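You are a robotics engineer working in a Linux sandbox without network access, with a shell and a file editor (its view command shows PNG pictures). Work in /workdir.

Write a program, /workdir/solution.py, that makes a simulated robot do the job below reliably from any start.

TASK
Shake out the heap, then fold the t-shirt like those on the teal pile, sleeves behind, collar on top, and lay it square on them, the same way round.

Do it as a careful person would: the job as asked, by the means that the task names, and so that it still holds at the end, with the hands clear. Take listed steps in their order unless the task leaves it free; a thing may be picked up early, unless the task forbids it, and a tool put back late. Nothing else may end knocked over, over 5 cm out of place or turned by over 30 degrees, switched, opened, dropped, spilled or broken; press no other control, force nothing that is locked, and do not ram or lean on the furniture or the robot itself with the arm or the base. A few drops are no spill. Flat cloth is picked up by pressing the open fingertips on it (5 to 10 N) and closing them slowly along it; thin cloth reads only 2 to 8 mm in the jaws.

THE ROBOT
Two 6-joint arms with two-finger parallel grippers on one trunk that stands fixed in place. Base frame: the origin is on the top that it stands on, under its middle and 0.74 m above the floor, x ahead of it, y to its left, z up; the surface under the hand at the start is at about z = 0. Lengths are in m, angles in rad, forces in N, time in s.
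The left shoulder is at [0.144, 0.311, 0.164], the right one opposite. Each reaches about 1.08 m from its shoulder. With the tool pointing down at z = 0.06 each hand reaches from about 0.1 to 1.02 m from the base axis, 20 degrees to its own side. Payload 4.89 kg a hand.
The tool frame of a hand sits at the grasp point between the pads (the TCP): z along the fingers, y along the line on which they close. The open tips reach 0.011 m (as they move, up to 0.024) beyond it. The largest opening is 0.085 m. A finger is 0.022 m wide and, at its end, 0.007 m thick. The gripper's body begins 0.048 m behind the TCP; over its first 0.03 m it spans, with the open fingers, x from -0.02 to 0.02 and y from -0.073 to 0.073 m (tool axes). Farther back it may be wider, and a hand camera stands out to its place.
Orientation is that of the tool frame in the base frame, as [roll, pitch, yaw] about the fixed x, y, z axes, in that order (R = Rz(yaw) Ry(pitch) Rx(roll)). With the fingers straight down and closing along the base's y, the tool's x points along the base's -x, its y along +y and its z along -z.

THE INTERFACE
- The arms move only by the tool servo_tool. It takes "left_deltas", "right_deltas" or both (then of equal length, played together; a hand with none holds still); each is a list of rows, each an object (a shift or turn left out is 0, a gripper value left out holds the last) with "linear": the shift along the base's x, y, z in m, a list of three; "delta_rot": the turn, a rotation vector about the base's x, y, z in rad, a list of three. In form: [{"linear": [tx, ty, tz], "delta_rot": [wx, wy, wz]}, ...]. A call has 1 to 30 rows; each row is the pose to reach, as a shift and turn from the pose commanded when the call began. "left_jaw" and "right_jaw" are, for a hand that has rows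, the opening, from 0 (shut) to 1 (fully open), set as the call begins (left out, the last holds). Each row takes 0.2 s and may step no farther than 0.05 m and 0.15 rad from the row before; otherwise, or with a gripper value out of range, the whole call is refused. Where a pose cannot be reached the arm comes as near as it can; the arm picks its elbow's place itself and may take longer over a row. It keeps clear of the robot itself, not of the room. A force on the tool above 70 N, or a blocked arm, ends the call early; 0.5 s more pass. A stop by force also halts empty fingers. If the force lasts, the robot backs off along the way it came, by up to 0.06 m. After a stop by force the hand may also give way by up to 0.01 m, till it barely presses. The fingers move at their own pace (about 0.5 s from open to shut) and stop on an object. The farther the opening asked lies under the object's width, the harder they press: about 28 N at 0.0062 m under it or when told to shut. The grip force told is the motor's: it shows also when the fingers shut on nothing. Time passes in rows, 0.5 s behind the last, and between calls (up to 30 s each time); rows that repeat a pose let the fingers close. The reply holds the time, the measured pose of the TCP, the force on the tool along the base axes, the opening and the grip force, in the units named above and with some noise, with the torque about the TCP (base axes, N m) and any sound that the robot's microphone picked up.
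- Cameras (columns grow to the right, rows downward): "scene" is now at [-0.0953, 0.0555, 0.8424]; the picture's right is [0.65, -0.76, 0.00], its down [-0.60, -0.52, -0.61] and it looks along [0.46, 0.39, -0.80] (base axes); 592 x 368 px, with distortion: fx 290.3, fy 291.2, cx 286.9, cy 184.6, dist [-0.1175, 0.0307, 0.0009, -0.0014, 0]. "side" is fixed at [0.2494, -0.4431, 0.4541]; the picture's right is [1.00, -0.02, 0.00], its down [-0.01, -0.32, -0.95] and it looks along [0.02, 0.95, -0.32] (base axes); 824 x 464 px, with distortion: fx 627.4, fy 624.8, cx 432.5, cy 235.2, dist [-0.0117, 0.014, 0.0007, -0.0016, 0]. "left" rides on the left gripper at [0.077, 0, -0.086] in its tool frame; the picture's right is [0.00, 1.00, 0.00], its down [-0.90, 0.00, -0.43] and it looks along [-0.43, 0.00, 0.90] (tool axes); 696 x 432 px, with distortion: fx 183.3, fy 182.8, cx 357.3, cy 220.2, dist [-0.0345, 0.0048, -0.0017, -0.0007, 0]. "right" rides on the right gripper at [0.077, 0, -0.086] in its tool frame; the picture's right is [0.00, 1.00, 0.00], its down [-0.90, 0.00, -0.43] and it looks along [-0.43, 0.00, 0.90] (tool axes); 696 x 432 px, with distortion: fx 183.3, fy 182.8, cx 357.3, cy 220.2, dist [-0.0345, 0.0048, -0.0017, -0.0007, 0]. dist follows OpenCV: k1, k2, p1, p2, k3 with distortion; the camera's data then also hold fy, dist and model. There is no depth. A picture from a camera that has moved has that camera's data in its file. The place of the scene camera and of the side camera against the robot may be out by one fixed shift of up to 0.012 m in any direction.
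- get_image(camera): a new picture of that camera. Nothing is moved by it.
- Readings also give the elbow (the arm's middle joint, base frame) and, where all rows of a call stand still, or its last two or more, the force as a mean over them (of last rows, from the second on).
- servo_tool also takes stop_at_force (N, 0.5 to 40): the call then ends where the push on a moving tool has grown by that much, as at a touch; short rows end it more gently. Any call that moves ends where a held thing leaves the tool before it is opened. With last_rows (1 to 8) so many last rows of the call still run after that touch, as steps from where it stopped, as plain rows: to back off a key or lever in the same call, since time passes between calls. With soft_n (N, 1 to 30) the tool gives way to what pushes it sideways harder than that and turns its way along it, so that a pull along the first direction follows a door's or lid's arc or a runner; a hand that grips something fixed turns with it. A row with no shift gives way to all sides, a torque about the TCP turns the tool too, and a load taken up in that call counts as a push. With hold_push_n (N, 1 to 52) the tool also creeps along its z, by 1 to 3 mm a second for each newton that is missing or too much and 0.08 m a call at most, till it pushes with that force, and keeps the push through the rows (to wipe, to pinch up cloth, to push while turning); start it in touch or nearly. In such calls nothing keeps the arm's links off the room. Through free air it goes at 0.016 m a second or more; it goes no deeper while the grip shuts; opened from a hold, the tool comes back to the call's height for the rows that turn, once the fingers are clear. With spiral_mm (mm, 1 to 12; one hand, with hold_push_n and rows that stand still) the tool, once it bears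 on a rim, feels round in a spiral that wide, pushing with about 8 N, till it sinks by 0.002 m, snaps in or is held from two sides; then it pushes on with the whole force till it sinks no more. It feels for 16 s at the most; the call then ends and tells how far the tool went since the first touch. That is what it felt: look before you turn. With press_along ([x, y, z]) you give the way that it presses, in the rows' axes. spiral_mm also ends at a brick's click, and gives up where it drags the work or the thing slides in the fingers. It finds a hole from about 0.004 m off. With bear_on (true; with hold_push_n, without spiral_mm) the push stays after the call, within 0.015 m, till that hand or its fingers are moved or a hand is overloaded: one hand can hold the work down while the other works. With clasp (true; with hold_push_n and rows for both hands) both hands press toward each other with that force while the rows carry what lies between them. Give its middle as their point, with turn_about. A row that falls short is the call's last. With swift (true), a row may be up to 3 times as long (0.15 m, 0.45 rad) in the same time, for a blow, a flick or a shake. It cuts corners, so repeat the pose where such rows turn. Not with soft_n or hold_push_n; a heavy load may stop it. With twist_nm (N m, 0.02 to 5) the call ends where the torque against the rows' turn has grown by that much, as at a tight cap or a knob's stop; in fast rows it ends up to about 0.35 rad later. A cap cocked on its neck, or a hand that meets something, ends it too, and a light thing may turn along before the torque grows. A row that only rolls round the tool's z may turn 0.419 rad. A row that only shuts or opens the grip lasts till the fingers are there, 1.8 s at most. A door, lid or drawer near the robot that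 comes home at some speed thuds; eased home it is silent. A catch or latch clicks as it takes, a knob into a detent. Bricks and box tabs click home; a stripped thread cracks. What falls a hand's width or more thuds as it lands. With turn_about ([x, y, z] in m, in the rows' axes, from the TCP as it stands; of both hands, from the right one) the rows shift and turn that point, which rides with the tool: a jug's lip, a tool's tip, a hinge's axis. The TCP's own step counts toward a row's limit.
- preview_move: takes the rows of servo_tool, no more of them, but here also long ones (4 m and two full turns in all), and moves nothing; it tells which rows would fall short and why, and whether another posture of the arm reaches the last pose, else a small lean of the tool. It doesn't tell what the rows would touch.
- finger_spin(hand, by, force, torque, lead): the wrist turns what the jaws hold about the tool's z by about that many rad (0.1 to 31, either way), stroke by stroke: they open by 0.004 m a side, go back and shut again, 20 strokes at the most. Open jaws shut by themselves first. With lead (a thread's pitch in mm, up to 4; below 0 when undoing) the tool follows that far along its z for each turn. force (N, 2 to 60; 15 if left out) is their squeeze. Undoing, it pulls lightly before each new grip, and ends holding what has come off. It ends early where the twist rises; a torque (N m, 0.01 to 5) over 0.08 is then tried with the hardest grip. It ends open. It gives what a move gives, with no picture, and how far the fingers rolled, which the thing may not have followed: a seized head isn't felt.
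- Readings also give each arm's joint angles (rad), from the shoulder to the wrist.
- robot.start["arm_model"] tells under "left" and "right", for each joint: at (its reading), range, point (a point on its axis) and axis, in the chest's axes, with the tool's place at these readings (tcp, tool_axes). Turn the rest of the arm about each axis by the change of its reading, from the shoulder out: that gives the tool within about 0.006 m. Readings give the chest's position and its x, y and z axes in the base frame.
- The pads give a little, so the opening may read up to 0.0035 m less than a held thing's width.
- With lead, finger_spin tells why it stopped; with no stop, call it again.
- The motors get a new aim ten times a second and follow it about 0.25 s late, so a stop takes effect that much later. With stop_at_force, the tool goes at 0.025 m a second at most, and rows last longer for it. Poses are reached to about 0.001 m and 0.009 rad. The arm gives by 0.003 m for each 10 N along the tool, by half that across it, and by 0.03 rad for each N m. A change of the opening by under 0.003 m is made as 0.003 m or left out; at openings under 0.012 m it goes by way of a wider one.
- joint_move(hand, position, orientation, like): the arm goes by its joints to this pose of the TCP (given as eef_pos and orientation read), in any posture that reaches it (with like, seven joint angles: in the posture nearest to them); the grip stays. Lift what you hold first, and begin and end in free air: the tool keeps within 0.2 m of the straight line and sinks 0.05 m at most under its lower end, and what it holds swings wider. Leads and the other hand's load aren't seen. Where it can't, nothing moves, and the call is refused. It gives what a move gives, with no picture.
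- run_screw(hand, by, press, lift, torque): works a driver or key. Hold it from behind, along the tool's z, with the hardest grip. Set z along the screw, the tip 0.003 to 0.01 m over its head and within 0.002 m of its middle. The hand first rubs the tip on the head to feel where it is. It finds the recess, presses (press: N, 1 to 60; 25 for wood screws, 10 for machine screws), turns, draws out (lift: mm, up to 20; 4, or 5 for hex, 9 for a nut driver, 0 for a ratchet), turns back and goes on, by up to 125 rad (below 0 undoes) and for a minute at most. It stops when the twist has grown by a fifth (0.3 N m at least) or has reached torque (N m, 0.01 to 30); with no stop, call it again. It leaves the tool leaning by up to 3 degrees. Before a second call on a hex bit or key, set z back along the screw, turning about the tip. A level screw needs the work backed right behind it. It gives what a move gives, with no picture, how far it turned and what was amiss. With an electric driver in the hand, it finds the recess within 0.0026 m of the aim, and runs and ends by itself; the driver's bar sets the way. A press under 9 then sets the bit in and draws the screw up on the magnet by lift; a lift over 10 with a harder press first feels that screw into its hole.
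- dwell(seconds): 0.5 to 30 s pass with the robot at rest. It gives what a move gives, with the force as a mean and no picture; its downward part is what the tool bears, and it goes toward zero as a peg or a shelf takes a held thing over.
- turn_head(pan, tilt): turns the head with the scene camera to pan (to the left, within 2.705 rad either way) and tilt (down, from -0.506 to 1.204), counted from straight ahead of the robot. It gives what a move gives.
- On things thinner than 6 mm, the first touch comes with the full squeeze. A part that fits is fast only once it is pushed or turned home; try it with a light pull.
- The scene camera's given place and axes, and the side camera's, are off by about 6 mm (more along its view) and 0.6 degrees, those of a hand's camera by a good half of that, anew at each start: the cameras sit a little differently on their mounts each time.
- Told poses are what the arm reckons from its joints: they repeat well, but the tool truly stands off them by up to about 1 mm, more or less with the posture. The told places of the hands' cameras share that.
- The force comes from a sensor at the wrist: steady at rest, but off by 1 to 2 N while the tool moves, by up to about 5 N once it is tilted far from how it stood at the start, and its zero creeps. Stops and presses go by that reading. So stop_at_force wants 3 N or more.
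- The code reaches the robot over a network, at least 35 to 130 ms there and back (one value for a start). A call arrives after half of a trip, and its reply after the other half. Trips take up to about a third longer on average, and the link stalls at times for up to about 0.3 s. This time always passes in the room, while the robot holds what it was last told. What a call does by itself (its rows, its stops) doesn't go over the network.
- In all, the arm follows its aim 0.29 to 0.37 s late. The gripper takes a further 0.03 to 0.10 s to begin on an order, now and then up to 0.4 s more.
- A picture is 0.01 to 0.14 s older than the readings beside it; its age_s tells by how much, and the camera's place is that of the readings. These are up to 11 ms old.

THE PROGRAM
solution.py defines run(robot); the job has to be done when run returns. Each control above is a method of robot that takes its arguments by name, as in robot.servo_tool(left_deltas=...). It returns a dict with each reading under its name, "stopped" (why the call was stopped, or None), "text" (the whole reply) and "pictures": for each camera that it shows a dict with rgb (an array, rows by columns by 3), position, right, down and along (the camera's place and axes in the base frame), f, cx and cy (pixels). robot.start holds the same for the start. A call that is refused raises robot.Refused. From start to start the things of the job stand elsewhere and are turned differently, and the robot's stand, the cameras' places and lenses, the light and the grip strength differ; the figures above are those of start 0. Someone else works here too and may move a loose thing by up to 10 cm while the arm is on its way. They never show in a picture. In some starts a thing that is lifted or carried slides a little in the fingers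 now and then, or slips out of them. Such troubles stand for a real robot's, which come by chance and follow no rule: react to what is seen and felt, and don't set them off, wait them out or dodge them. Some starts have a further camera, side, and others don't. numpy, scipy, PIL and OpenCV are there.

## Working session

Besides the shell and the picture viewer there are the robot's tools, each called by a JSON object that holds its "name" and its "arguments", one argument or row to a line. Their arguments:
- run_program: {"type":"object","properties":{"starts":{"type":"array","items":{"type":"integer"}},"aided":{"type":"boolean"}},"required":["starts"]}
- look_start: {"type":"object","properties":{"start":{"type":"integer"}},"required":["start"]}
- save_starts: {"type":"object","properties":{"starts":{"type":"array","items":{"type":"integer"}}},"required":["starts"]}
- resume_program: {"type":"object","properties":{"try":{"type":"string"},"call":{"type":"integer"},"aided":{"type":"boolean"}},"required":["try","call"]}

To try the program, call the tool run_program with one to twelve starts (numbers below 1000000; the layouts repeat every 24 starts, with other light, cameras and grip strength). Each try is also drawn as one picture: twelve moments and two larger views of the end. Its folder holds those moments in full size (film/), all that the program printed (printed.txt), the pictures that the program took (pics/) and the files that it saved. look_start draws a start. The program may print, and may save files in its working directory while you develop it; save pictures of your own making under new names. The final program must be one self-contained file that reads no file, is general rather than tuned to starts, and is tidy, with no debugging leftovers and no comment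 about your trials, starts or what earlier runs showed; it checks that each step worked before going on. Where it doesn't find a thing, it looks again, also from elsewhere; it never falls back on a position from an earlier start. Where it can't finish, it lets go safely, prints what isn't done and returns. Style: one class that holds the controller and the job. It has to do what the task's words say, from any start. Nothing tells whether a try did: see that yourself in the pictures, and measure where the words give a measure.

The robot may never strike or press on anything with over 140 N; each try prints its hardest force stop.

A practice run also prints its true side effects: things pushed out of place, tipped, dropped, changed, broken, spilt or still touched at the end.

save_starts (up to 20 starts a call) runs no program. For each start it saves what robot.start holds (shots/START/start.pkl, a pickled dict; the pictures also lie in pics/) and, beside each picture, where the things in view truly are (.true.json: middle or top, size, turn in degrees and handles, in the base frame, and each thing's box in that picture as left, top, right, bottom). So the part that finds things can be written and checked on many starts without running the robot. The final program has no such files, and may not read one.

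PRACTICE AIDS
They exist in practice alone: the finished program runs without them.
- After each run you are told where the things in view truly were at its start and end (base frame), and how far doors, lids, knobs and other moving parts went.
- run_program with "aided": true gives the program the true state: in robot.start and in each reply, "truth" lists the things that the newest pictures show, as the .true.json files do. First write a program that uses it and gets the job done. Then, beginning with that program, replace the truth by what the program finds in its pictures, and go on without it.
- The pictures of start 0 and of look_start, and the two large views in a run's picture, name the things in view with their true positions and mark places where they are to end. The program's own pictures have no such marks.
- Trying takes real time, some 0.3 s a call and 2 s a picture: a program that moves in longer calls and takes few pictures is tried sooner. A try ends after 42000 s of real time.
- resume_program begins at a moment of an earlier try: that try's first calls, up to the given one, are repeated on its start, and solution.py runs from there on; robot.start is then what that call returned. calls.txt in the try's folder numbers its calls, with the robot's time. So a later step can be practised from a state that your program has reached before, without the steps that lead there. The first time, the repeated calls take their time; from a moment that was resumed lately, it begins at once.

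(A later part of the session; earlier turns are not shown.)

View /workdir/view/a.png

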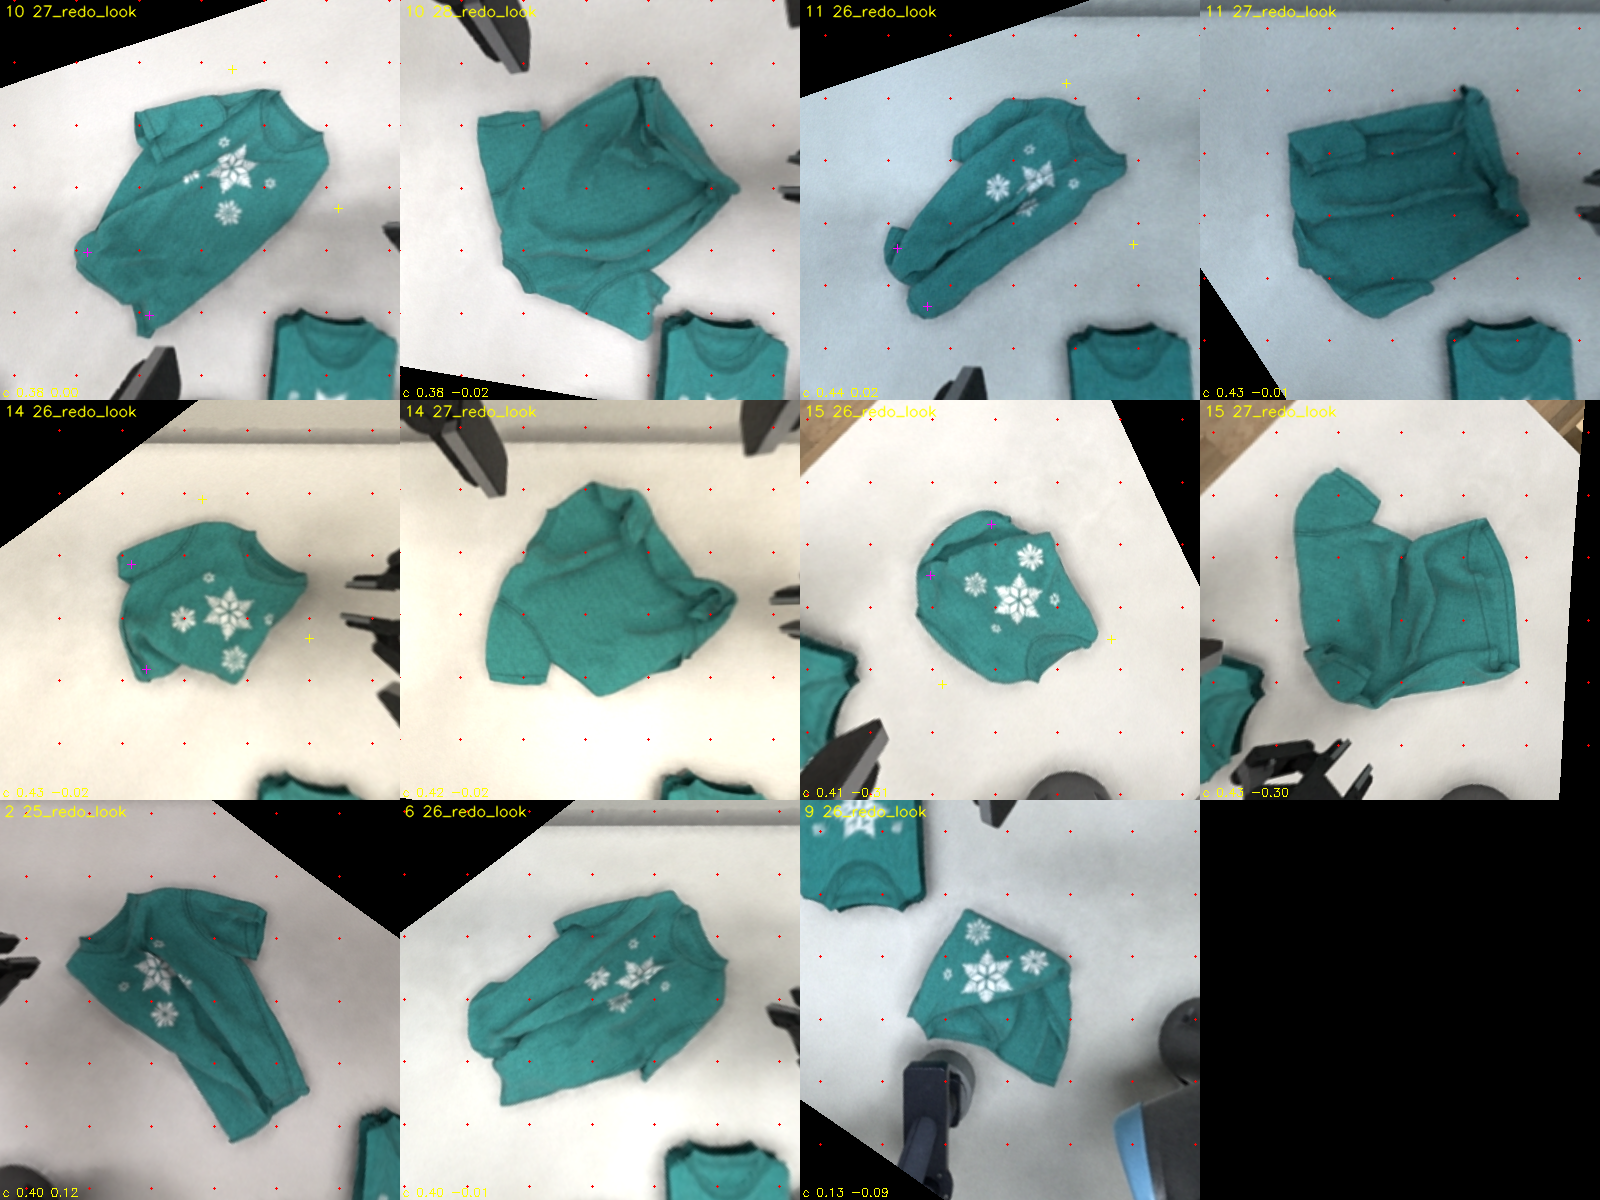

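```bash
cd /workdir && ls && wc -l src/*.py && cat src/a_model.py
```

```text
old
pics
runs
shots
solution.py
src
start0
tools
view
  186 src/a_model.py
  326 src/b_see.py
  182 src/c_move.py
  265 src/d_plan.py
  193 src/e_job.py
   66 src/z_dev.py
    6 src/zz_var.py
 1224 total
"""Shakes out a t-shirt, folds it like those on the pile and lays it square on them."""
from contextlib import suppress

import cv2
import numpy as np
from scipy import ndimage, optimize
from scipy.spatial.transform import Rotation

HANDS = ("left", "right")
OTHER = {"left": "right", "right": "left"}
SIDE = {"left": 1.0, "right": -1.0}
SHOULDER = np.array([0.06, 0.42, 0.164])    # where the left arm's first two axes meet
TIP = 0.024                                 # from the TCP to the shut fingertips
HOVER = np.array([0, 0, 0.085, 0, 0, 0])    # from a pinch to the pose that it is approached from
CELL = 0.002                                # grid of the plan views
WIDTH = 0.315                               # the shirt's body lying flat
PACKET = 0.014                              # thickness of the folded shirt
INSET = 0.019                               # from an edge of the cloth to its pinch
TOUCH = -0.002                              # height of the tips' pose where open fingers bear on cloth
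FOOTINGS = (((0.06, 0.42), 0.075), ((0.06, -0.42), 0.075), ((0.0, 0.0), 0.06))  # the robot on the table
BEND = np.array([0.012, 0.005])             # cloth that a side fold takes up at the sleeve and at the hem
DRAG = np.array([0.017, 0.022])             # how far shutting fingers draw the shirt toward them there

# Half of the flat shirt's outline, as (distance from the collar, distance from the centre line).
PATTERN = np.array([(0.008, 0), (0, 0.047), (0.115, 0.255), (0.185, 0.205), (0.175, 0.157), (0.44, 0.157), (0.44, 0)])

# How the shirt hangs from two hands, as (distance between them when it is taut, length that hangs down).
BY_CUFFS, BY_HEM, BY_SHOULDERS = (0.39, 0.34), (0.28, 0.44), (0.13, 0.44)

# Ways up and down for hanging cloth, as (distance along the way, height).
LIFT_BY_HEM = ((0, TOUCH), (0.05, 0.16), (0.11, 0.33), (0.15, 0.49))
LIFT_BY_FOLD = ((0, TOUCH), (0.035, 0.08), (0.1, 0.16), (0.17, 0.24), (0.18, 0.31))
LAY_BY_HEM = ((-0.47, 0.49), (-0.47, 0.43), (-0.33, 0.27), (-0.235, 0.185), (-0.14, 0.10), (-0.04, 0.03), (0, 0.012))
LAY_BY_FOLD = ((-0.215, 0.27), (-0.21, 0.205), (-0.16, 0.15), (-0.095, 0.092), (-0.04, 0.055), (0, 0.034))

# Spots of the print on a folded shirt, from its middle toward the collar and to the left.
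PRINT_SPOTS = np.array([(-0.03, 0), (-0.075, 0.045), (-0.075, -0.045), (-0.01, 0.045), (-0.01, -0.045)])

V = {"carry": "fold", "strip": 0.165, "slant": 0.0}


class ShirtFolder:
    """A hand's pose is [x, y, z, yaw, lean_x, lean_y]: the place of its fingertips, its turn
    about the vertical, and the direction and angle in which the wrist leans over."""

    def __init__(self, robot):
        self.robot = robot
        self.state = robot.start
        self.table = None
        self.pile = None
        self.mounts = {}
        self.paths = None

    # ---------------------------------------------------------------- geometry

    @staticmethod
    def unit(angle):
        return np.stack([np.cos(angle), np.sin(angle)], -1)

    @staticmethod
    def angle(vector):
        return np.arctan2(vector[..., 1], vector[..., 0])

    @staticmethod
    def wrap(angle):
        return (angle + np.pi) % (2 * np.pi) - np.pi

    def axes(self, heading):
        """Rows: the direction of a heading and the direction to its left."""
        return np.stack([self.unit(heading), self.unit(heading + np.pi / 2)], -2)

    @staticmethod
    def to_segment(points, a, b):
        a, d = np.asarray(a, float), np.subtract(b, a)
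        t = np.clip(((points - a) * d).sum(-1) / (d * d).sum(-1), 0, 1)
        return np.linalg.norm(points - a - t[..., None] * d, axis=-1)

    def to_box(self, points, box):
        """Distance in plan from a box (centre, heading, size); negative inside."""
        d = np.abs((points[..., :2] - box["centre"]) @ self.axes(box["heading"]).T) - box["size"] / 2
        return np.linalg.norm(np.maximum(d, 0), axis=-1) + np.minimum(d.max(-1), 0)

    # ---------------------------------------------------------------- model of the robot

    @staticmethod
    def frame(poses):
        """TCP and tool axes (as columns) of poses."""
        flat = poses.reshape(-1, 6)
        c, s, o = np.cos(flat[:, 3]), np.sin(flat[:, 3]), np.zeros(len(flat))
        upright = np.stack([-c, -s, o, -s, c, o, o, o, o - 1], -1).reshape(-1, 3, 3)
        lean = Rotation.from_rotvec(np.stack([-flat[:, 5], flat[:, 4], o], -1)).as_matrix()
        rot = (lean @ upright).reshape(poses.shape[:-1] + (3, 3))
        return poses[..., :3] - TIP * rot[..., 2], rot

    def pose(self, hand):
        rot = Rotation.from_euler("xyz", self.state[hand + "_orientation"]).as_matrix()
        up = -rot[:, 2]
        lean = up[:2] / np.sinc(np.arccos(min(up[2], 1.0)) / np.pi)
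        upright = Rotation.from_rotvec([lean[1], -lean[0], 0]).as_matrix() @ rot
        joints = self.state[hand + "_joint angles"]
        near = SIDE[hand] * (joints[-1] - joints[0])
        yaw = near + self.wrap(self.angle(-upright[:2, 0]) - near)
        return np.r_[self.state[hand + "_eef_pos"] + TIP * rot[:, 2], yaw, lean]

    RADII = np.array([0.062] * 2 + [0.05] * 4 + [0.062] * 3 + [0.042] * 4 + [0.045] * 8
                     + [0.032, 0.032, 0.028, 0.028, 0.025, 0.02, 0.02], "f4")

    def arm(self, hand, poses):
        """Joint angles, the wrist's distance from the base axis, and spheres that fill the arm:
        0-1 shoulder, 2-5 upper arm, 6-8 elbow, 9-12 forearm, 13-16 wrist, 17-27 hand."""
        mirror = np.array([1, SIDE[hand], 1])
        tcp, rot = self.frame(poses)
        tcp, x, y, z = tcp * mirror, rot[..., 0] * mirror, rot[..., 1] * mirror * SIDE[hand], rot[..., 2] * mirror
        wrist = tcp - 0.242 * z
        radius = np.linalg.norm((wrist - SHOULDER)[..., :2], axis=-1)
        azimuth = self.angle(wrist - SHOULDER) + np.arcsin(np.minimum(0.134 / radius, 1))
        u = np.stack([np.cos(azimuth), np.sin(azimuth), 0 * azimuth], -1)
        v = np.stack([-u[..., 1], u[..., 0], u[..., 2]], -1)
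        a = np.cross(z, v)
        a /= np.maximum(np.linalg.norm(a, axis=-1, keepdims=True), 1e-6)
        joint = wrist - 0.1 * a
        out, rise = ((joint - SHOULDER) * u).sum(-1), joint[..., 2] - SHOULDER[2]
        stretch = np.hypot(out, rise)
        q3 = np.arccos(np.clip((stretch ** 2 - 0.425 ** 2 - 0.392 ** 2) / (2 * 0.425 * 0.392), -1, 1))
        q2 = np.arctan2(out, rise) - np.arctan2(0.392 * np.sin(q3), 0.425 + 0.392 * np.cos(q3))
        q5 = np.arccos(np.clip((z * v).sum(-1), -1, 1))
        near = SIDE[hand] * poses[..., 3] - azimuth
        q6 = near + self.wrap(np.arctan2(-(a * y).sum(-1), -(a * x).sum(-1)) - near)
        upper = 0.425 * (np.sin(q2)[..., None] * u + np.cos(q2)[..., None] * [0, 0, 1])
        elbow, knuckle = SHOULDER + upper, joint + 0.134 * v
        spheres = [SHOULDER - k * v for k in (0.08, 0.145)]
        spheres += [SHOULDER + k * upper - 0.138 * v for k in (0.2, 0.4, 0.6, 0.8)]
        spheres += [elbow - k * v for k in (0.145, 0.08, 0.02)]
        spheres += [elbow + k * (knuckle - elbow) - 0.007 * v for k in (0.2, 0.4, 0.6, 0.8)]
        spheres += [knuckle - k * v for k in (-0.01, 0.06)] + [joint + k * a for k in (-0.015, 0.045)]
        spheres += [tcp - k * z for k in (0.255, 0.2, 0.15, 0.105)]
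        spheres += [tcp - 0.07 * z + k * y for k in (-0.035, 0.035)]
        spheres += [tcp - 0.097 * z + 0.078 * x + k * y for k in (-0.012, 0.012)] + [tcp - 0.1 * z - 0.05 * x]
        spheres += [tcp - 0.025 * z + k * y for k in (-0.04, 0.04)]
        joints = {"q1": -azimuth, "q2": q2, "q3": q3, "q5": q5, "q6": q6, "radius": radius, "stretch": stretch}
        return joints, np.stack(spheres, -2) * mirror

    def gap(self, first, a, second, b):
        """Least gap between the spheres a of one set and the spheres b of another."""
        p, q = first[..., a, :], second[..., b, :]
        square = (p * p).sum(-1)[..., :, None] + (q * q).sum(-1)[..., None, :] - 2 * p @ np.swapaxes(q, -1, -2)
        return (np.sqrt(np.maximum(square, 0)) - self.RADII[a, None] - self.RADII[b]).min((-1, -2))

    def slack(self, hand, poses):
        """How far poses keep from the arm's limits, the robot's body and the room; and the spheres."""
        q, s = self.arm(hand, poses)
        r, part = self.RADII, np.s_
        base = np.array([[0.06, 0.42 * SIDE[hand], 0], [0.06, 0.42 * SIDE[hand], 0.17]])
        limits = [0.2 * (2.9 - abs(q["q1"])), 0.2 * (q["q2"] + 1.55), 0.2 * (2.76 - q["q3"]),
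                  0.1 * (1.3 - abs(q["q5"] - np.pi / 2)), 0.2 * (3.0 - abs(q["q6"])),
                  q["radius"] - 0.16, 0.812 - q["stretch"],
                  (self.to_segment(s[..., 13:, :], *base) - r[13:]).min(-1) - 0.105,
                  self.gap(s, part[17:], s, part[:2]) - 0.025, self.gap(s, part[17:], s, part[2:6]) - 0.07,
                  self.gap(s, part[13:17], s, part[:6]) - 0.034,
                  (self.to_segment(s, [0.008, 0, 0], [-0.17, 0, 0.83]) - r).min(-1) - 0.035,
                  (self.to_segment(s[..., 13:, :], [-0.03, 0, 0.06], [0.03, 0, 0.06]) - r[13:]).min(-1) - 0.045,
                  (s[..., 9:26, 2] - r[9:26]).min(-1) + 0.003]
        hanging = s[..., :9, :] - poses[..., None, :3]
        hanging[..., 2] = np.maximum(hanging[..., 2], 0)
        limits.append((np.linalg.norm(hanging, axis=-1) - r[:9]).min(-1) - 0.03)
        if self.table:
            for normal, offset, wall in self.table:
                beyond = s[..., :2] @ normal + r - offset
                room = -0.015 - beyond if wall else np.maximum(0.18 - beyond, s[..., 2] - r - 0.33)
                limits.append(room[..., 6:].min(-1))
        if self.pile:
            over = s[..., 13:26, 2] - self.pile["top"]
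            beside = np.maximum(self.to_box(s[..., 13:26, :], self.pile), 0)
            limits.append((np.hypot(beside, np.maximum(over, 0)) - r[13:26]).min(-1) - 0.005)
            limits.append(np.maximum(self.to_box(poses, self.pile) - 0.04, 5 * (poses[..., 2] - self.pile["top"]) + 0.04))
        return np.min(limits, 0), s

    def apart(self, first, second):
        """The same for the two arms against each other."""
        return np.min([self.gap(first, np.s_[:21], second, np.s_[:]) - 0.034, self.gap(first, np.s_[21:], second, np.s_[:21]) - 0.034,
                       2 * self.gap(first, np.s_[21:], second, np.s_[21:]) - 0.016], 0)

    @staticmethod
    def strain(slack):
        """Cost of a slack: small in the last 2.5 cm, steep beyond the limit."""
        return 0.5 * np.clip(1 - slack / 0.025, 0, 1) ** 2 + np.where(slack < 0, 3 - 400 * slack, 0)
```

```bash
cd /workdir && cat src/b_see.py
```

```text
    # ---------------------------------------------------------------- pictures

    @staticmethod
    def project(picture, points):
        """Pixel of each point, and whether it lies in the picture."""
        d = points - picture["position"]
        depth = d @ picture["along"]
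        x, y = (d @ picture[k] / np.maximum(depth, 1e-3) for k in ("right", "down"))
        k1, k2, p1, p2, k3 = picture.get("dist", np.zeros(5))
        r2 = x * x + y * y
        radial = 1 + r2 * (k1 + r2 * (k2 + r2 * k3))
        u = picture["f"] * (x * radial + 2 * p1 * x * y + p2 * (r2 + 2 * x * x)) + picture["cx"]
        v = picture.get("fy", picture["f"]) * (y * radial + p1 * (r2 + 2 * y * y) + 2 * p2 * x * y) + picture["cy"]
        rows, columns = picture["rgb"].shape[:2]
        inside = (depth > 0.01) & (r2 < 6) & (u > 1) & (u < columns - 2) & (v > 1) & (v < rows - 2)
        return np.where(inside, u, -1), np.where(inside, v, -1), inside

    @staticmethod
    def remount(picture, error):
        """The picture with its camera shifted and turned a little, in the camera's own axes."""
        axes = np.array([picture[key] for key in ("right", "down", "along")])
        right, down, along = Rotation.from_rotvec(error[3:]).as_matrix() @ axes
        return dict(picture, position=picture["position"] + error[:3] @ axes, right=right, down=down, along=along)

    def hidden(self, eye, points, spheres, radii):
        """Whether a sphere stands between the eye (..., 3) and each of the points (n, 3)."""
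        rays = points - eye[..., None, :]
        rays /= np.linalg.norm(rays, axis=-1, keepdims=True)
        centres = spheres - eye[..., None, :]
        tangent = np.sqrt(np.maximum((centres ** 2).sum(-1) - radii ** 2, 1e-6))
        return (rays @ np.swapaxes(centres, -1, -2) > tangent[..., None, :]).any(-1)

    def screens(self, hand, poses, own_camera):
        """Spheres and radii of an arm as far as it can block a view."""
        spheres, radii = self.arm(hand, poses)[1], self.RADII + 0.012
        radii[2:6] += 0.008
        tcp, rot = self.frame(poses)
        fingers = [tcp + z * rot[..., 2] + y * rot[..., 1] for z in (-0.02, -0.005, 0.008) for y in (-0.048, 0.048)]
        base = [tcp * 0 + [0.06, 0.42 * SIDE[hand], z] for z in (0.02, 0.1, 0.17)]
        keep = np.r_[:23] if own_camera else np.r_[:28]
        if own_camera:
            radii[19:23] = 0.04, 0.04, 0.028, 0.028
        return (np.concatenate([spheres[..., keep, :], np.stack(fingers + base, -2)], -2),
                np.r_[radii[keep], [0.016] * 6, [0.08] * 3])

    def picture(self, camera):
        picture = dict(self.robot.get_image(camera=camera)["pictures"][camera])
        for key in ("position", "right", "down", "along"):
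            picture[key] = np.asarray(picture[key], float)
        parts = [self.screens(hand, self.pose(hand), hand == camera) for hand in HANDS]
        pole = np.linspace([0.03, 0, 0.03], [-0.09, 0, 0.45], 9)
        picture["screens"] = (np.concatenate([parts[0][0], parts[1][0], pole]),
                              np.r_[parts[0][1], parts[1][1], [0.05] * 9])
        return self.remount(picture, self.mounts.get(camera, np.zeros(6)))

    def plan_view(self, picture, centre, reach, z=0.004, cell=CELL):
        """The picture redrawn on a level grid: its points, their colours, and which are in sight."""
        steps = np.arange(-reach, reach, cell)
        grid = np.stack(np.meshgrid(centre[0] + steps, centre[1] + steps, indexing="ij"), -1)
        points = np.concatenate([grid, np.full(grid.shape[:2] + (1,), z)], -1)
        u, v, inside = self.project(picture, points)
        colours = cv2.remap(picture["rgb"].astype("f4"), u.astype("f4"), v.astype("f4"), cv2.INTER_LINEAR)
        coarse = points[::3, ::3]
        blocked = self.hidden(picture["position"], coarse.reshape(-1, 3), *picture["screens"])
        blocked = np.kron(blocked.reshape(coarse.shape[:2]), np.ones((3, 3), bool))[:len(steps), :len(steps)]
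        return grid, colours, inside & ~blocked

    @staticmethod
    def balanced(colours, seen):
        """Colours divided by that of the bare table, which is the commonest pale one."""
        sample = colours[seen]
        pale = sample[(np.ptp(sample, axis=1) < 0.3 * sample.max(1)) & (sample[:, 0] > 0.6 * sample[:, 0].mean())]
        return colours / np.maximum(np.median(pale, 0), 1) if len(pale) else colours / 128

    def teal(self, colours, seen):
        red, green, blue = np.moveaxis(cv2.GaussianBlur(self.balanced(colours, seen), (0, 0), 0.7), -1, 0)
        sure = seen & (green - red > 0.16 * (green + red) + 0.02) & (blue < 1.17 * green)
        if not sure.any():
            return sure
        fringe = seen & ndimage.binary_dilation(sure, iterations=2)
        return sure | (fringe & (green - red > 0.5 * np.median((green - red)[sure])))

    def find_table(self, pictures):
        """The table's four sides as (outward normal, offset, whether a wall stands on it)."""
        places, slopes, tints = [], [], []
        for picture in pictures:
            grid, colours, seen = self.plan_view(picture, (0.3, 0), 1.2, 0, 0.005)
            logs = cv2.GaussianBlur(np.log(self.balanced(colours, seen) + 0.06), (0, 0), 1.0)
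            near_cloth = ndimage.binary_dilation(self.teal(colours, seen), iterations=9)
            seen = ndimage.binary_erosion(seen, iterations=5) & ~near_cloth
            slope = np.stack(np.gradient(logs, axis=(0, 1)), -1)
            places.append(grid[seen])
            slopes.append((slope / (np.linalg.norm(slope, axis=(-1, -2), keepdims=True) + 0.01))[seen])
            tints.append((logs[..., 0] - logs[..., 2])[seen])
        places, slopes, tints = (np.concatenate(x) for x in (places, slopes, tints))

        def edges(heading, keep):
            """Strength of long straight edges square to a heading, by offset in 5 mm steps."""
            bins = np.round(places[keep] @ self.unit(heading) / 0.005).astype(int) + 400
            across = slopes[keep] @ self.unit(heading)
            mean = np.array([np.bincount(bins, across[:, k], 800) for k in range(3)])
            mean /= np.bincount(bins, minlength=800) + 40
            return np.linalg.norm(mean - ndimage.median_filter(mean, (1, 15)), axis=0)

        def squareness(heading):
            return sum((edges(heading + k * np.pi / 2, np.s_[::3]) ** 2).sum() for k in (0, 1))

        def abreast(k):
            return np.all([places @ normals[k - j] < max(offsets[k - j], 0.2) for j in (1, 3)], 0)

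        heading = max(np.radians(np.arange(0, 90, 1.5)), key=squareness)
        heading = max(heading + np.radians(np.arange(-1, 1.1, 0.25)), key=squareness)
        normals = [self.unit(heading + k * np.pi / 2) for k in range(4)]
        offsets = np.full(4, 0.5)
        for k in list(range(4)) * 2:
            strength = edges(heading + k * np.pi / 2, abreast(k))[410:]
            peaks = (strength > max(0.2, 0.45 * strength.max())) & (strength == ndimage.maximum_filter(strength, 5))
            offsets[k] = 0.05 + 0.005 * peaks.argmax() if peaks.any() else 1.0
        sides = []
        for k in range(4):
            beyond = abreast(k) & (abs(places @ normals[k] - offsets[k] - 0.14) < 0.11)
            open_side = beyond.sum() > 200 and np.mean(tints[beyond] > 0.2) > 0.35
            sides.append((normals[k], offsets[k], not open_side))
        return sides

    def on_table(self, points):
        """How far points lie inside the table's edges."""
        return np.min([offset - points[..., :2] @ normal for normal, offset, _ in self.table], 0)

    def blobs(self, grid, mask, least):
        """The patches of a mask that cover at least that area, largest first."""
        labels, count = ndimage.label(mask)
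        areas = np.bincount(labels.ravel())[1:] * (grid[1, 0, 0] - grid[0, 0, 0]) ** 2
        return [labels == k + 1 for k in np.argsort(-areas) if areas[k] >= least]

    @staticmethod
    def hull(mask):
        corners = cv2.convexHull(cv2.findNonZero(mask.astype("u1")))
        return cv2.fillConvexPoly(np.zeros(mask.shape, "u1"), corners, 1) > 0

    def box_round(self, points):
        """The least box round points."""
        heading = np.radians(cv2.minAreaRect((points * 1000).astype("f4"))[2])
        local = points @ self.axes(heading).T
        low, high = local.min(0), local.max(0)
        return {"centre": (low + high) / 2 @ self.axes(heading), "heading": heading, "size": high - low + CELL}

    def fit_box(self, points, heading, span=(0.12, 0.75)):
        """A box round points, lined up with their sides over a span of their length."""
        for _ in range(3):
            along, across = (points @ self.axes(heading).T).T
            middle, stations = (along.min() + along.max()) / 2, along.min() + np.ptp(along) * np.linspace(*span, 12)
            edges = np.array([np.percentile(across[abs(along - s) < 0.006], (0, 100)) for s in stations])
            slope, offset = np.polyfit(stations - middle, edges.mean(1), 1)
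            centre, heading = np.array([middle, offset]) @ self.axes(heading), heading + slope
        return {"centre": centre, "heading": heading, "size": np.array([np.ptp(along), np.ptp(edges, axis=1).mean()])}

    def find_things(self, pictures):
        """Rough places of the pile, which is square and shows its print, and of the heap."""
        votes, looks = 0, 0
        for picture in pictures:
            grid, colours, seen = self.plan_view(picture, (0.3, 0), 1.1, 0.03, 0.005)
            votes, looks = votes + self.teal(colours, seen), looks + seen
        cloth = ndimage.binary_closing((votes > 0.45 * looks) & (self.on_table(grid) > -0.02))
        found = []
        for blob in self.blobs(grid, cloth, 0.003):
            filled = ndimage.binary_fill_holes(blob)
            box = self.box_round(grid[filled])
            likeness = filled.sum() * 0.005 ** 2 / box["size"].prod() + 2 * (1 - blob.sum() / filled.sum())
            found.append((likeness - 4 * abs(box["size"] - 0.21).max(), box["centre"]))
        found.sort(key=lambda item: -item[0])
        return [centre for _, centre in found]

    def measure_pile(self, picture, centre, top):
        """The pile as a box that heads toward its collar, which lies away from the print."""
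        grid, colours, seen = self.plan_view(picture, centre, 0.26, top - 0.005)
        cloth = ndimage.binary_opening(self.teal(colours, seen), iterations=2)
        blobs = self.blobs(grid, cloth, 0.015)
        if not blobs:
            return None
        blob = min(blobs, key=lambda b: np.linalg.norm(grid[b].mean(0) - centre))
        whole = self.hull(blob)
        box = self.box_round(grid[whole])
        printed = ndimage.binary_erosion(whole, iterations=8) & seen & ~cloth
        if printed.sum() < 100 or box["size"].max() > 0.3 or (ndimage.binary_dilation(whole) & ~seen).sum() > 400:
            return None
        away = self.angle(box["centre"] - grid[printed].mean(0))
        heading = away + self.wrap(4 * (box["heading"] - away)) / 4
        return dict(self.fit_box(grid[whole], heading), top=top, picture=picture)

    def find_print(self, picture, z):
        """The spots of the pile's print, where a picture shows them on a level, and how well, up to 1."""
        def patch(source, spot, reach, level):
            _, colours, seen = self.plan_view(source, spot, reach, level, 0.001)
            return cv2.GaussianBlur(colours[..., 0], (0, 0), 2), seen
        spots = self.pile["centre"] + PRINT_SPOTS @ self.axes(self.pile["heading"])
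        found, scores = [], []
        for spot in spots:
            wide, seen = patch(picture, spot, 0.0575, z)
            fit = cv2.matchTemplate(wide, patch(self.pile["picture"], spot, 0.0275, self.pile["top"])[0], cv2.TM_CCOEFF_NORMED)
            fit = cv2.resize(fit, None, fx=5, fy=5, interpolation=cv2.INTER_CUBIC)
            shift = np.unravel_index(fit.argmax(), fit.shape) - (np.array(fit.shape) - 1) / 2
            found.append(spot + 0.0002 * shift)
            scores.append(fit.max() * (seen.mean() > 0.9))
        return spots, np.array(found), np.array(scores)

    def fit_mounts(self, views):
        """How the hand cameras truly sit, and the height of the pile, from views (hand, picture) of its print."""
        top, sightings = self.pile["top"], []
        for hand, picture in views:
            spots, found, scores = self.find_print(picture, top)
            pixels = np.array(self.project(picture, np.c_[found, [top] * len(found)])[:2])
            sightings.append((HANDS.index(hand), picture, pixels, scores > 0.85))
        spread = np.r_[[0.0035, 0.0035, 0.005, 0.006, 0.006, 0.006] * 2, [0.03] * (1 + spots.size)]

        def misfit(x):
            x = x * spread
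            points = np.c_[spots + x[13:].reshape(-1, 2), [top + x[12]] * len(spots)]
            errors = [(self.project(self.remount(picture, x[6 * k:6 * k + 6]), points)[:2] - pixels)[:, good].ravel()
                      for k, picture, pixels, good in sightings]
            return np.concatenate([*errors, 0.4 * x / spread])
        fit = optimize.least_squares(misfit, np.zeros(len(spread)), loss="soft_l1", f_scale=0.8)
        if abs(fit.x[:12]).max() > 4 or fit.fun.std() > 1:
            return None
        x = fit.x * spread
        return {"left": x[:6], "right": x[6:12]}, top + x[12]

    def outline(self, picture, centre, reach, z=0.004):
        """The shirt in a picture: its points, how deep each lies within it, and how much print shows."""
        grid, colours, seen = self.plan_view(picture, centre, reach, z)
        seen &= self.on_table(grid) > -0.05
        cloth = self.teal(colours, seen)
        if self.pile:
            eye = picture["position"]
            for level in np.linspace(0, self.pile["top"], 4):
                cloth &= self.to_box(eye[:2] + (grid - eye[:2]) * (eye[2] - level) / (eye[2] - z), self.pile) > 0.008
        blobs = self.blobs(grid, ndimage.binary_opening(cloth), 0.01)
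        if not blobs:
            return None
        bridged = cv2.morphologyEx(blobs[0].astype("u1"), cv2.MORPH_CLOSE, cv2.getStructuringElement(cv2.MORPH_ELLIPSE, (13, 13)))
        whole = ndimage.binary_fill_holes(bridged)
        printed = whole & seen & ~cloth
        seen[[0, -1]], seen[:, [0, -1]] = False, False
        return {"points": grid[whole], "depth": ndimage.distance_transform_edt(whole)[whole] * CELL - CELL / 2,
                "print": printed.sum() * CELL ** 2, "cut": (ndimage.binary_dilation(whole) & ~seen).sum() * CELL}

    def outermost(self, shape, heading, inset=INSET):
        """The point farthest toward a heading that lies that far within the outline."""
        inner = shape["points"][shape["depth"] >= inset - CELL / 4]
        reach = inner @ self.unit(heading)
        return inner[reach > reach.max() - 0.0015].mean(0)

    def find_cuffs(self, shape):
        """The two right-angled corners that lie farthest apart, each as its pinch and outward heading."""
        points, rim = shape["points"][shape["depth"] < 0.03], shape["points"][shape["depth"] < CELL]
        distance = np.linalg.norm(rim[:, None] - points, axis=-1)
        small, large = ((distance < r).sum(1) * CELL ** 2 / (np.pi * r * r) for r in (0.013, 0.026))
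        blunt = np.maximum(large - 0.31, 0) + np.maximum(large - small + 0.02, 0)
        score = np.linalg.norm(rim[:, None] - rim, axis=-1) - 0.12 * (blunt[:, None] + blunt)
        cuffs = []
        for k in np.unravel_index(score.argmax(), score.shape):
            heading = self.angle(rim[k] - points[distance[k] < 0.026].mean(0))
            cuffs.append((rim[k] - 0.024 * self.unit(heading), heading))
        return cuffs

    def find_hem(self, shape, expected):
        """The end of an outline that is most like the lower body: its heading, and how like, up to 1."""
        def likeness(heading):
            local = shape["points"] @ self.axes(heading).T
            band = local[local[:, 0] > np.percentile(local[:, 0], 99) - 0.14, 1]
            inside = abs(band - np.median(band)) < WIDTH / 2
            return inside.sum() / (0.143 * WIDTH / CELL ** 2 + (~inside).sum())
        headings = np.arange(-np.pi, np.pi, 0.04)
        scores = np.array([likeness(heading) for heading in headings])
        peaks = scores == ndimage.maximum_filter1d(scores, 15, mode="wrap")
        best = np.where(peaks, scores + 0.1 * np.cos(headings - expected), -1).argmax()
        return headings[best], scores[best]

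    def centre_line(self, shape, heading):
        """The flat shirt's middle, heading and length, from its side edges and the points of its collar."""
        for _ in range(2):
            local = shape["points"] @ self.axes(heading).T
            stations = np.percentile(local[:, 0], 99) - np.arange(0.05, 0.17, 0.02)
            edges = np.array([np.percentile(local[abs(local[:, 0] - s) < 0.005, 1], (0, 100)) for s in stations])
            lower = np.array([stations.mean(), np.median(edges.mean(1))]) @ self.axes(heading)
            heading += np.polyfit(stations, edges.mean(1), 1)[0]
        local = (shape["points"] - lower) @ self.axes(heading).T
        tips = [local[np.where(abs(local[:, 1] - sign * 0.05) < 0.04, 0.2 * sign * local[:, 1] - local[:, 0], -1).argmax()]
                for sign in (1, -1)]
        neck = lower + np.mean(tips, 0) @ self.axes(heading)
        length = np.percentile(local[:, 0], 99.5) - np.mean(tips, 0)[0]
        heading = self.angle(lower - neck)
        return neck + length / 2 * self.unit(heading), heading, length

    def flatness(self, shape, neck, heading):
        """The area that an outline lacks of the flat shirt's trunk or has beyond the shirt, and its shorter sleeve's reach."""
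        local = (shape["points"] - neck) @ self.axes(heading).T
        cells = np.clip(np.round(local / CELL).astype(int) + 200, 0, 499)
        found, pattern = np.zeros((2, 500, 500), "u1")
        found[cells[:, 0], cells[:, 1]] = 1
        for sign in (1, -1):
            cv2.fillPoly(pattern, [np.round(PATTERN * [1, sign] / CELL + 200).astype("i4")[:, ::-1]], 1)
        trunk = pattern & (abs(np.arange(500) - 200) * CELL < WIDTH / 2)
        lacking = ndimage.binary_erosion(trunk, iterations=8) & ~ndimage.binary_dilation(found)
        beyond = found & ~ndimage.binary_dilation(pattern, iterations=10)
        return (lacking.sum() + beyond.sum()) * CELL ** 2, min(local[:, 1].max(), -local[:, 1].min())

    def find_end(self, shape, box, sign):
        """Two pinches side by side at an end of the folded shirt."""
        axes = self.axes(box["heading"])
        local = (shape["points"] - box["centre"]) @ axes.T * [sign, 1]
        sides = np.array([1, -1]) * np.clip(box["size"][1] / 2 - 0.027, 0.045, 0.065)
        along = np.mean([local[abs(local[:, 1] - side) < 0.004, 0].max() for side in sides]) - INSET
        return box["centre"] + np.c_[[sign * along] * 2, sides] @ axes

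    def find_corners(self, shape, heading, splay=np.pi / 4):
        """The two outer corners at an end of an outline, each as its pinch and outward heading."""
        return [(self.outermost(shape, heading + a), heading + a) for a in (splay, -splay)]

    def fold_edge(self, shape, middle, heading, stations):
        """How far the left edge of a shape lies from a centre line, at stations along that line."""
        local = (shape["points"] - middle) @ self.axes(heading).T
        along = np.linspace(local[:, 0].min() + 0.08, local[:, 0].max() - 0.06, 12)
        edge = [local[abs(local[:, 0] - s) < 0.005, 1].max() for s in along]
        return np.polyval(np.polyfit(along, edge, 1), stations)
```

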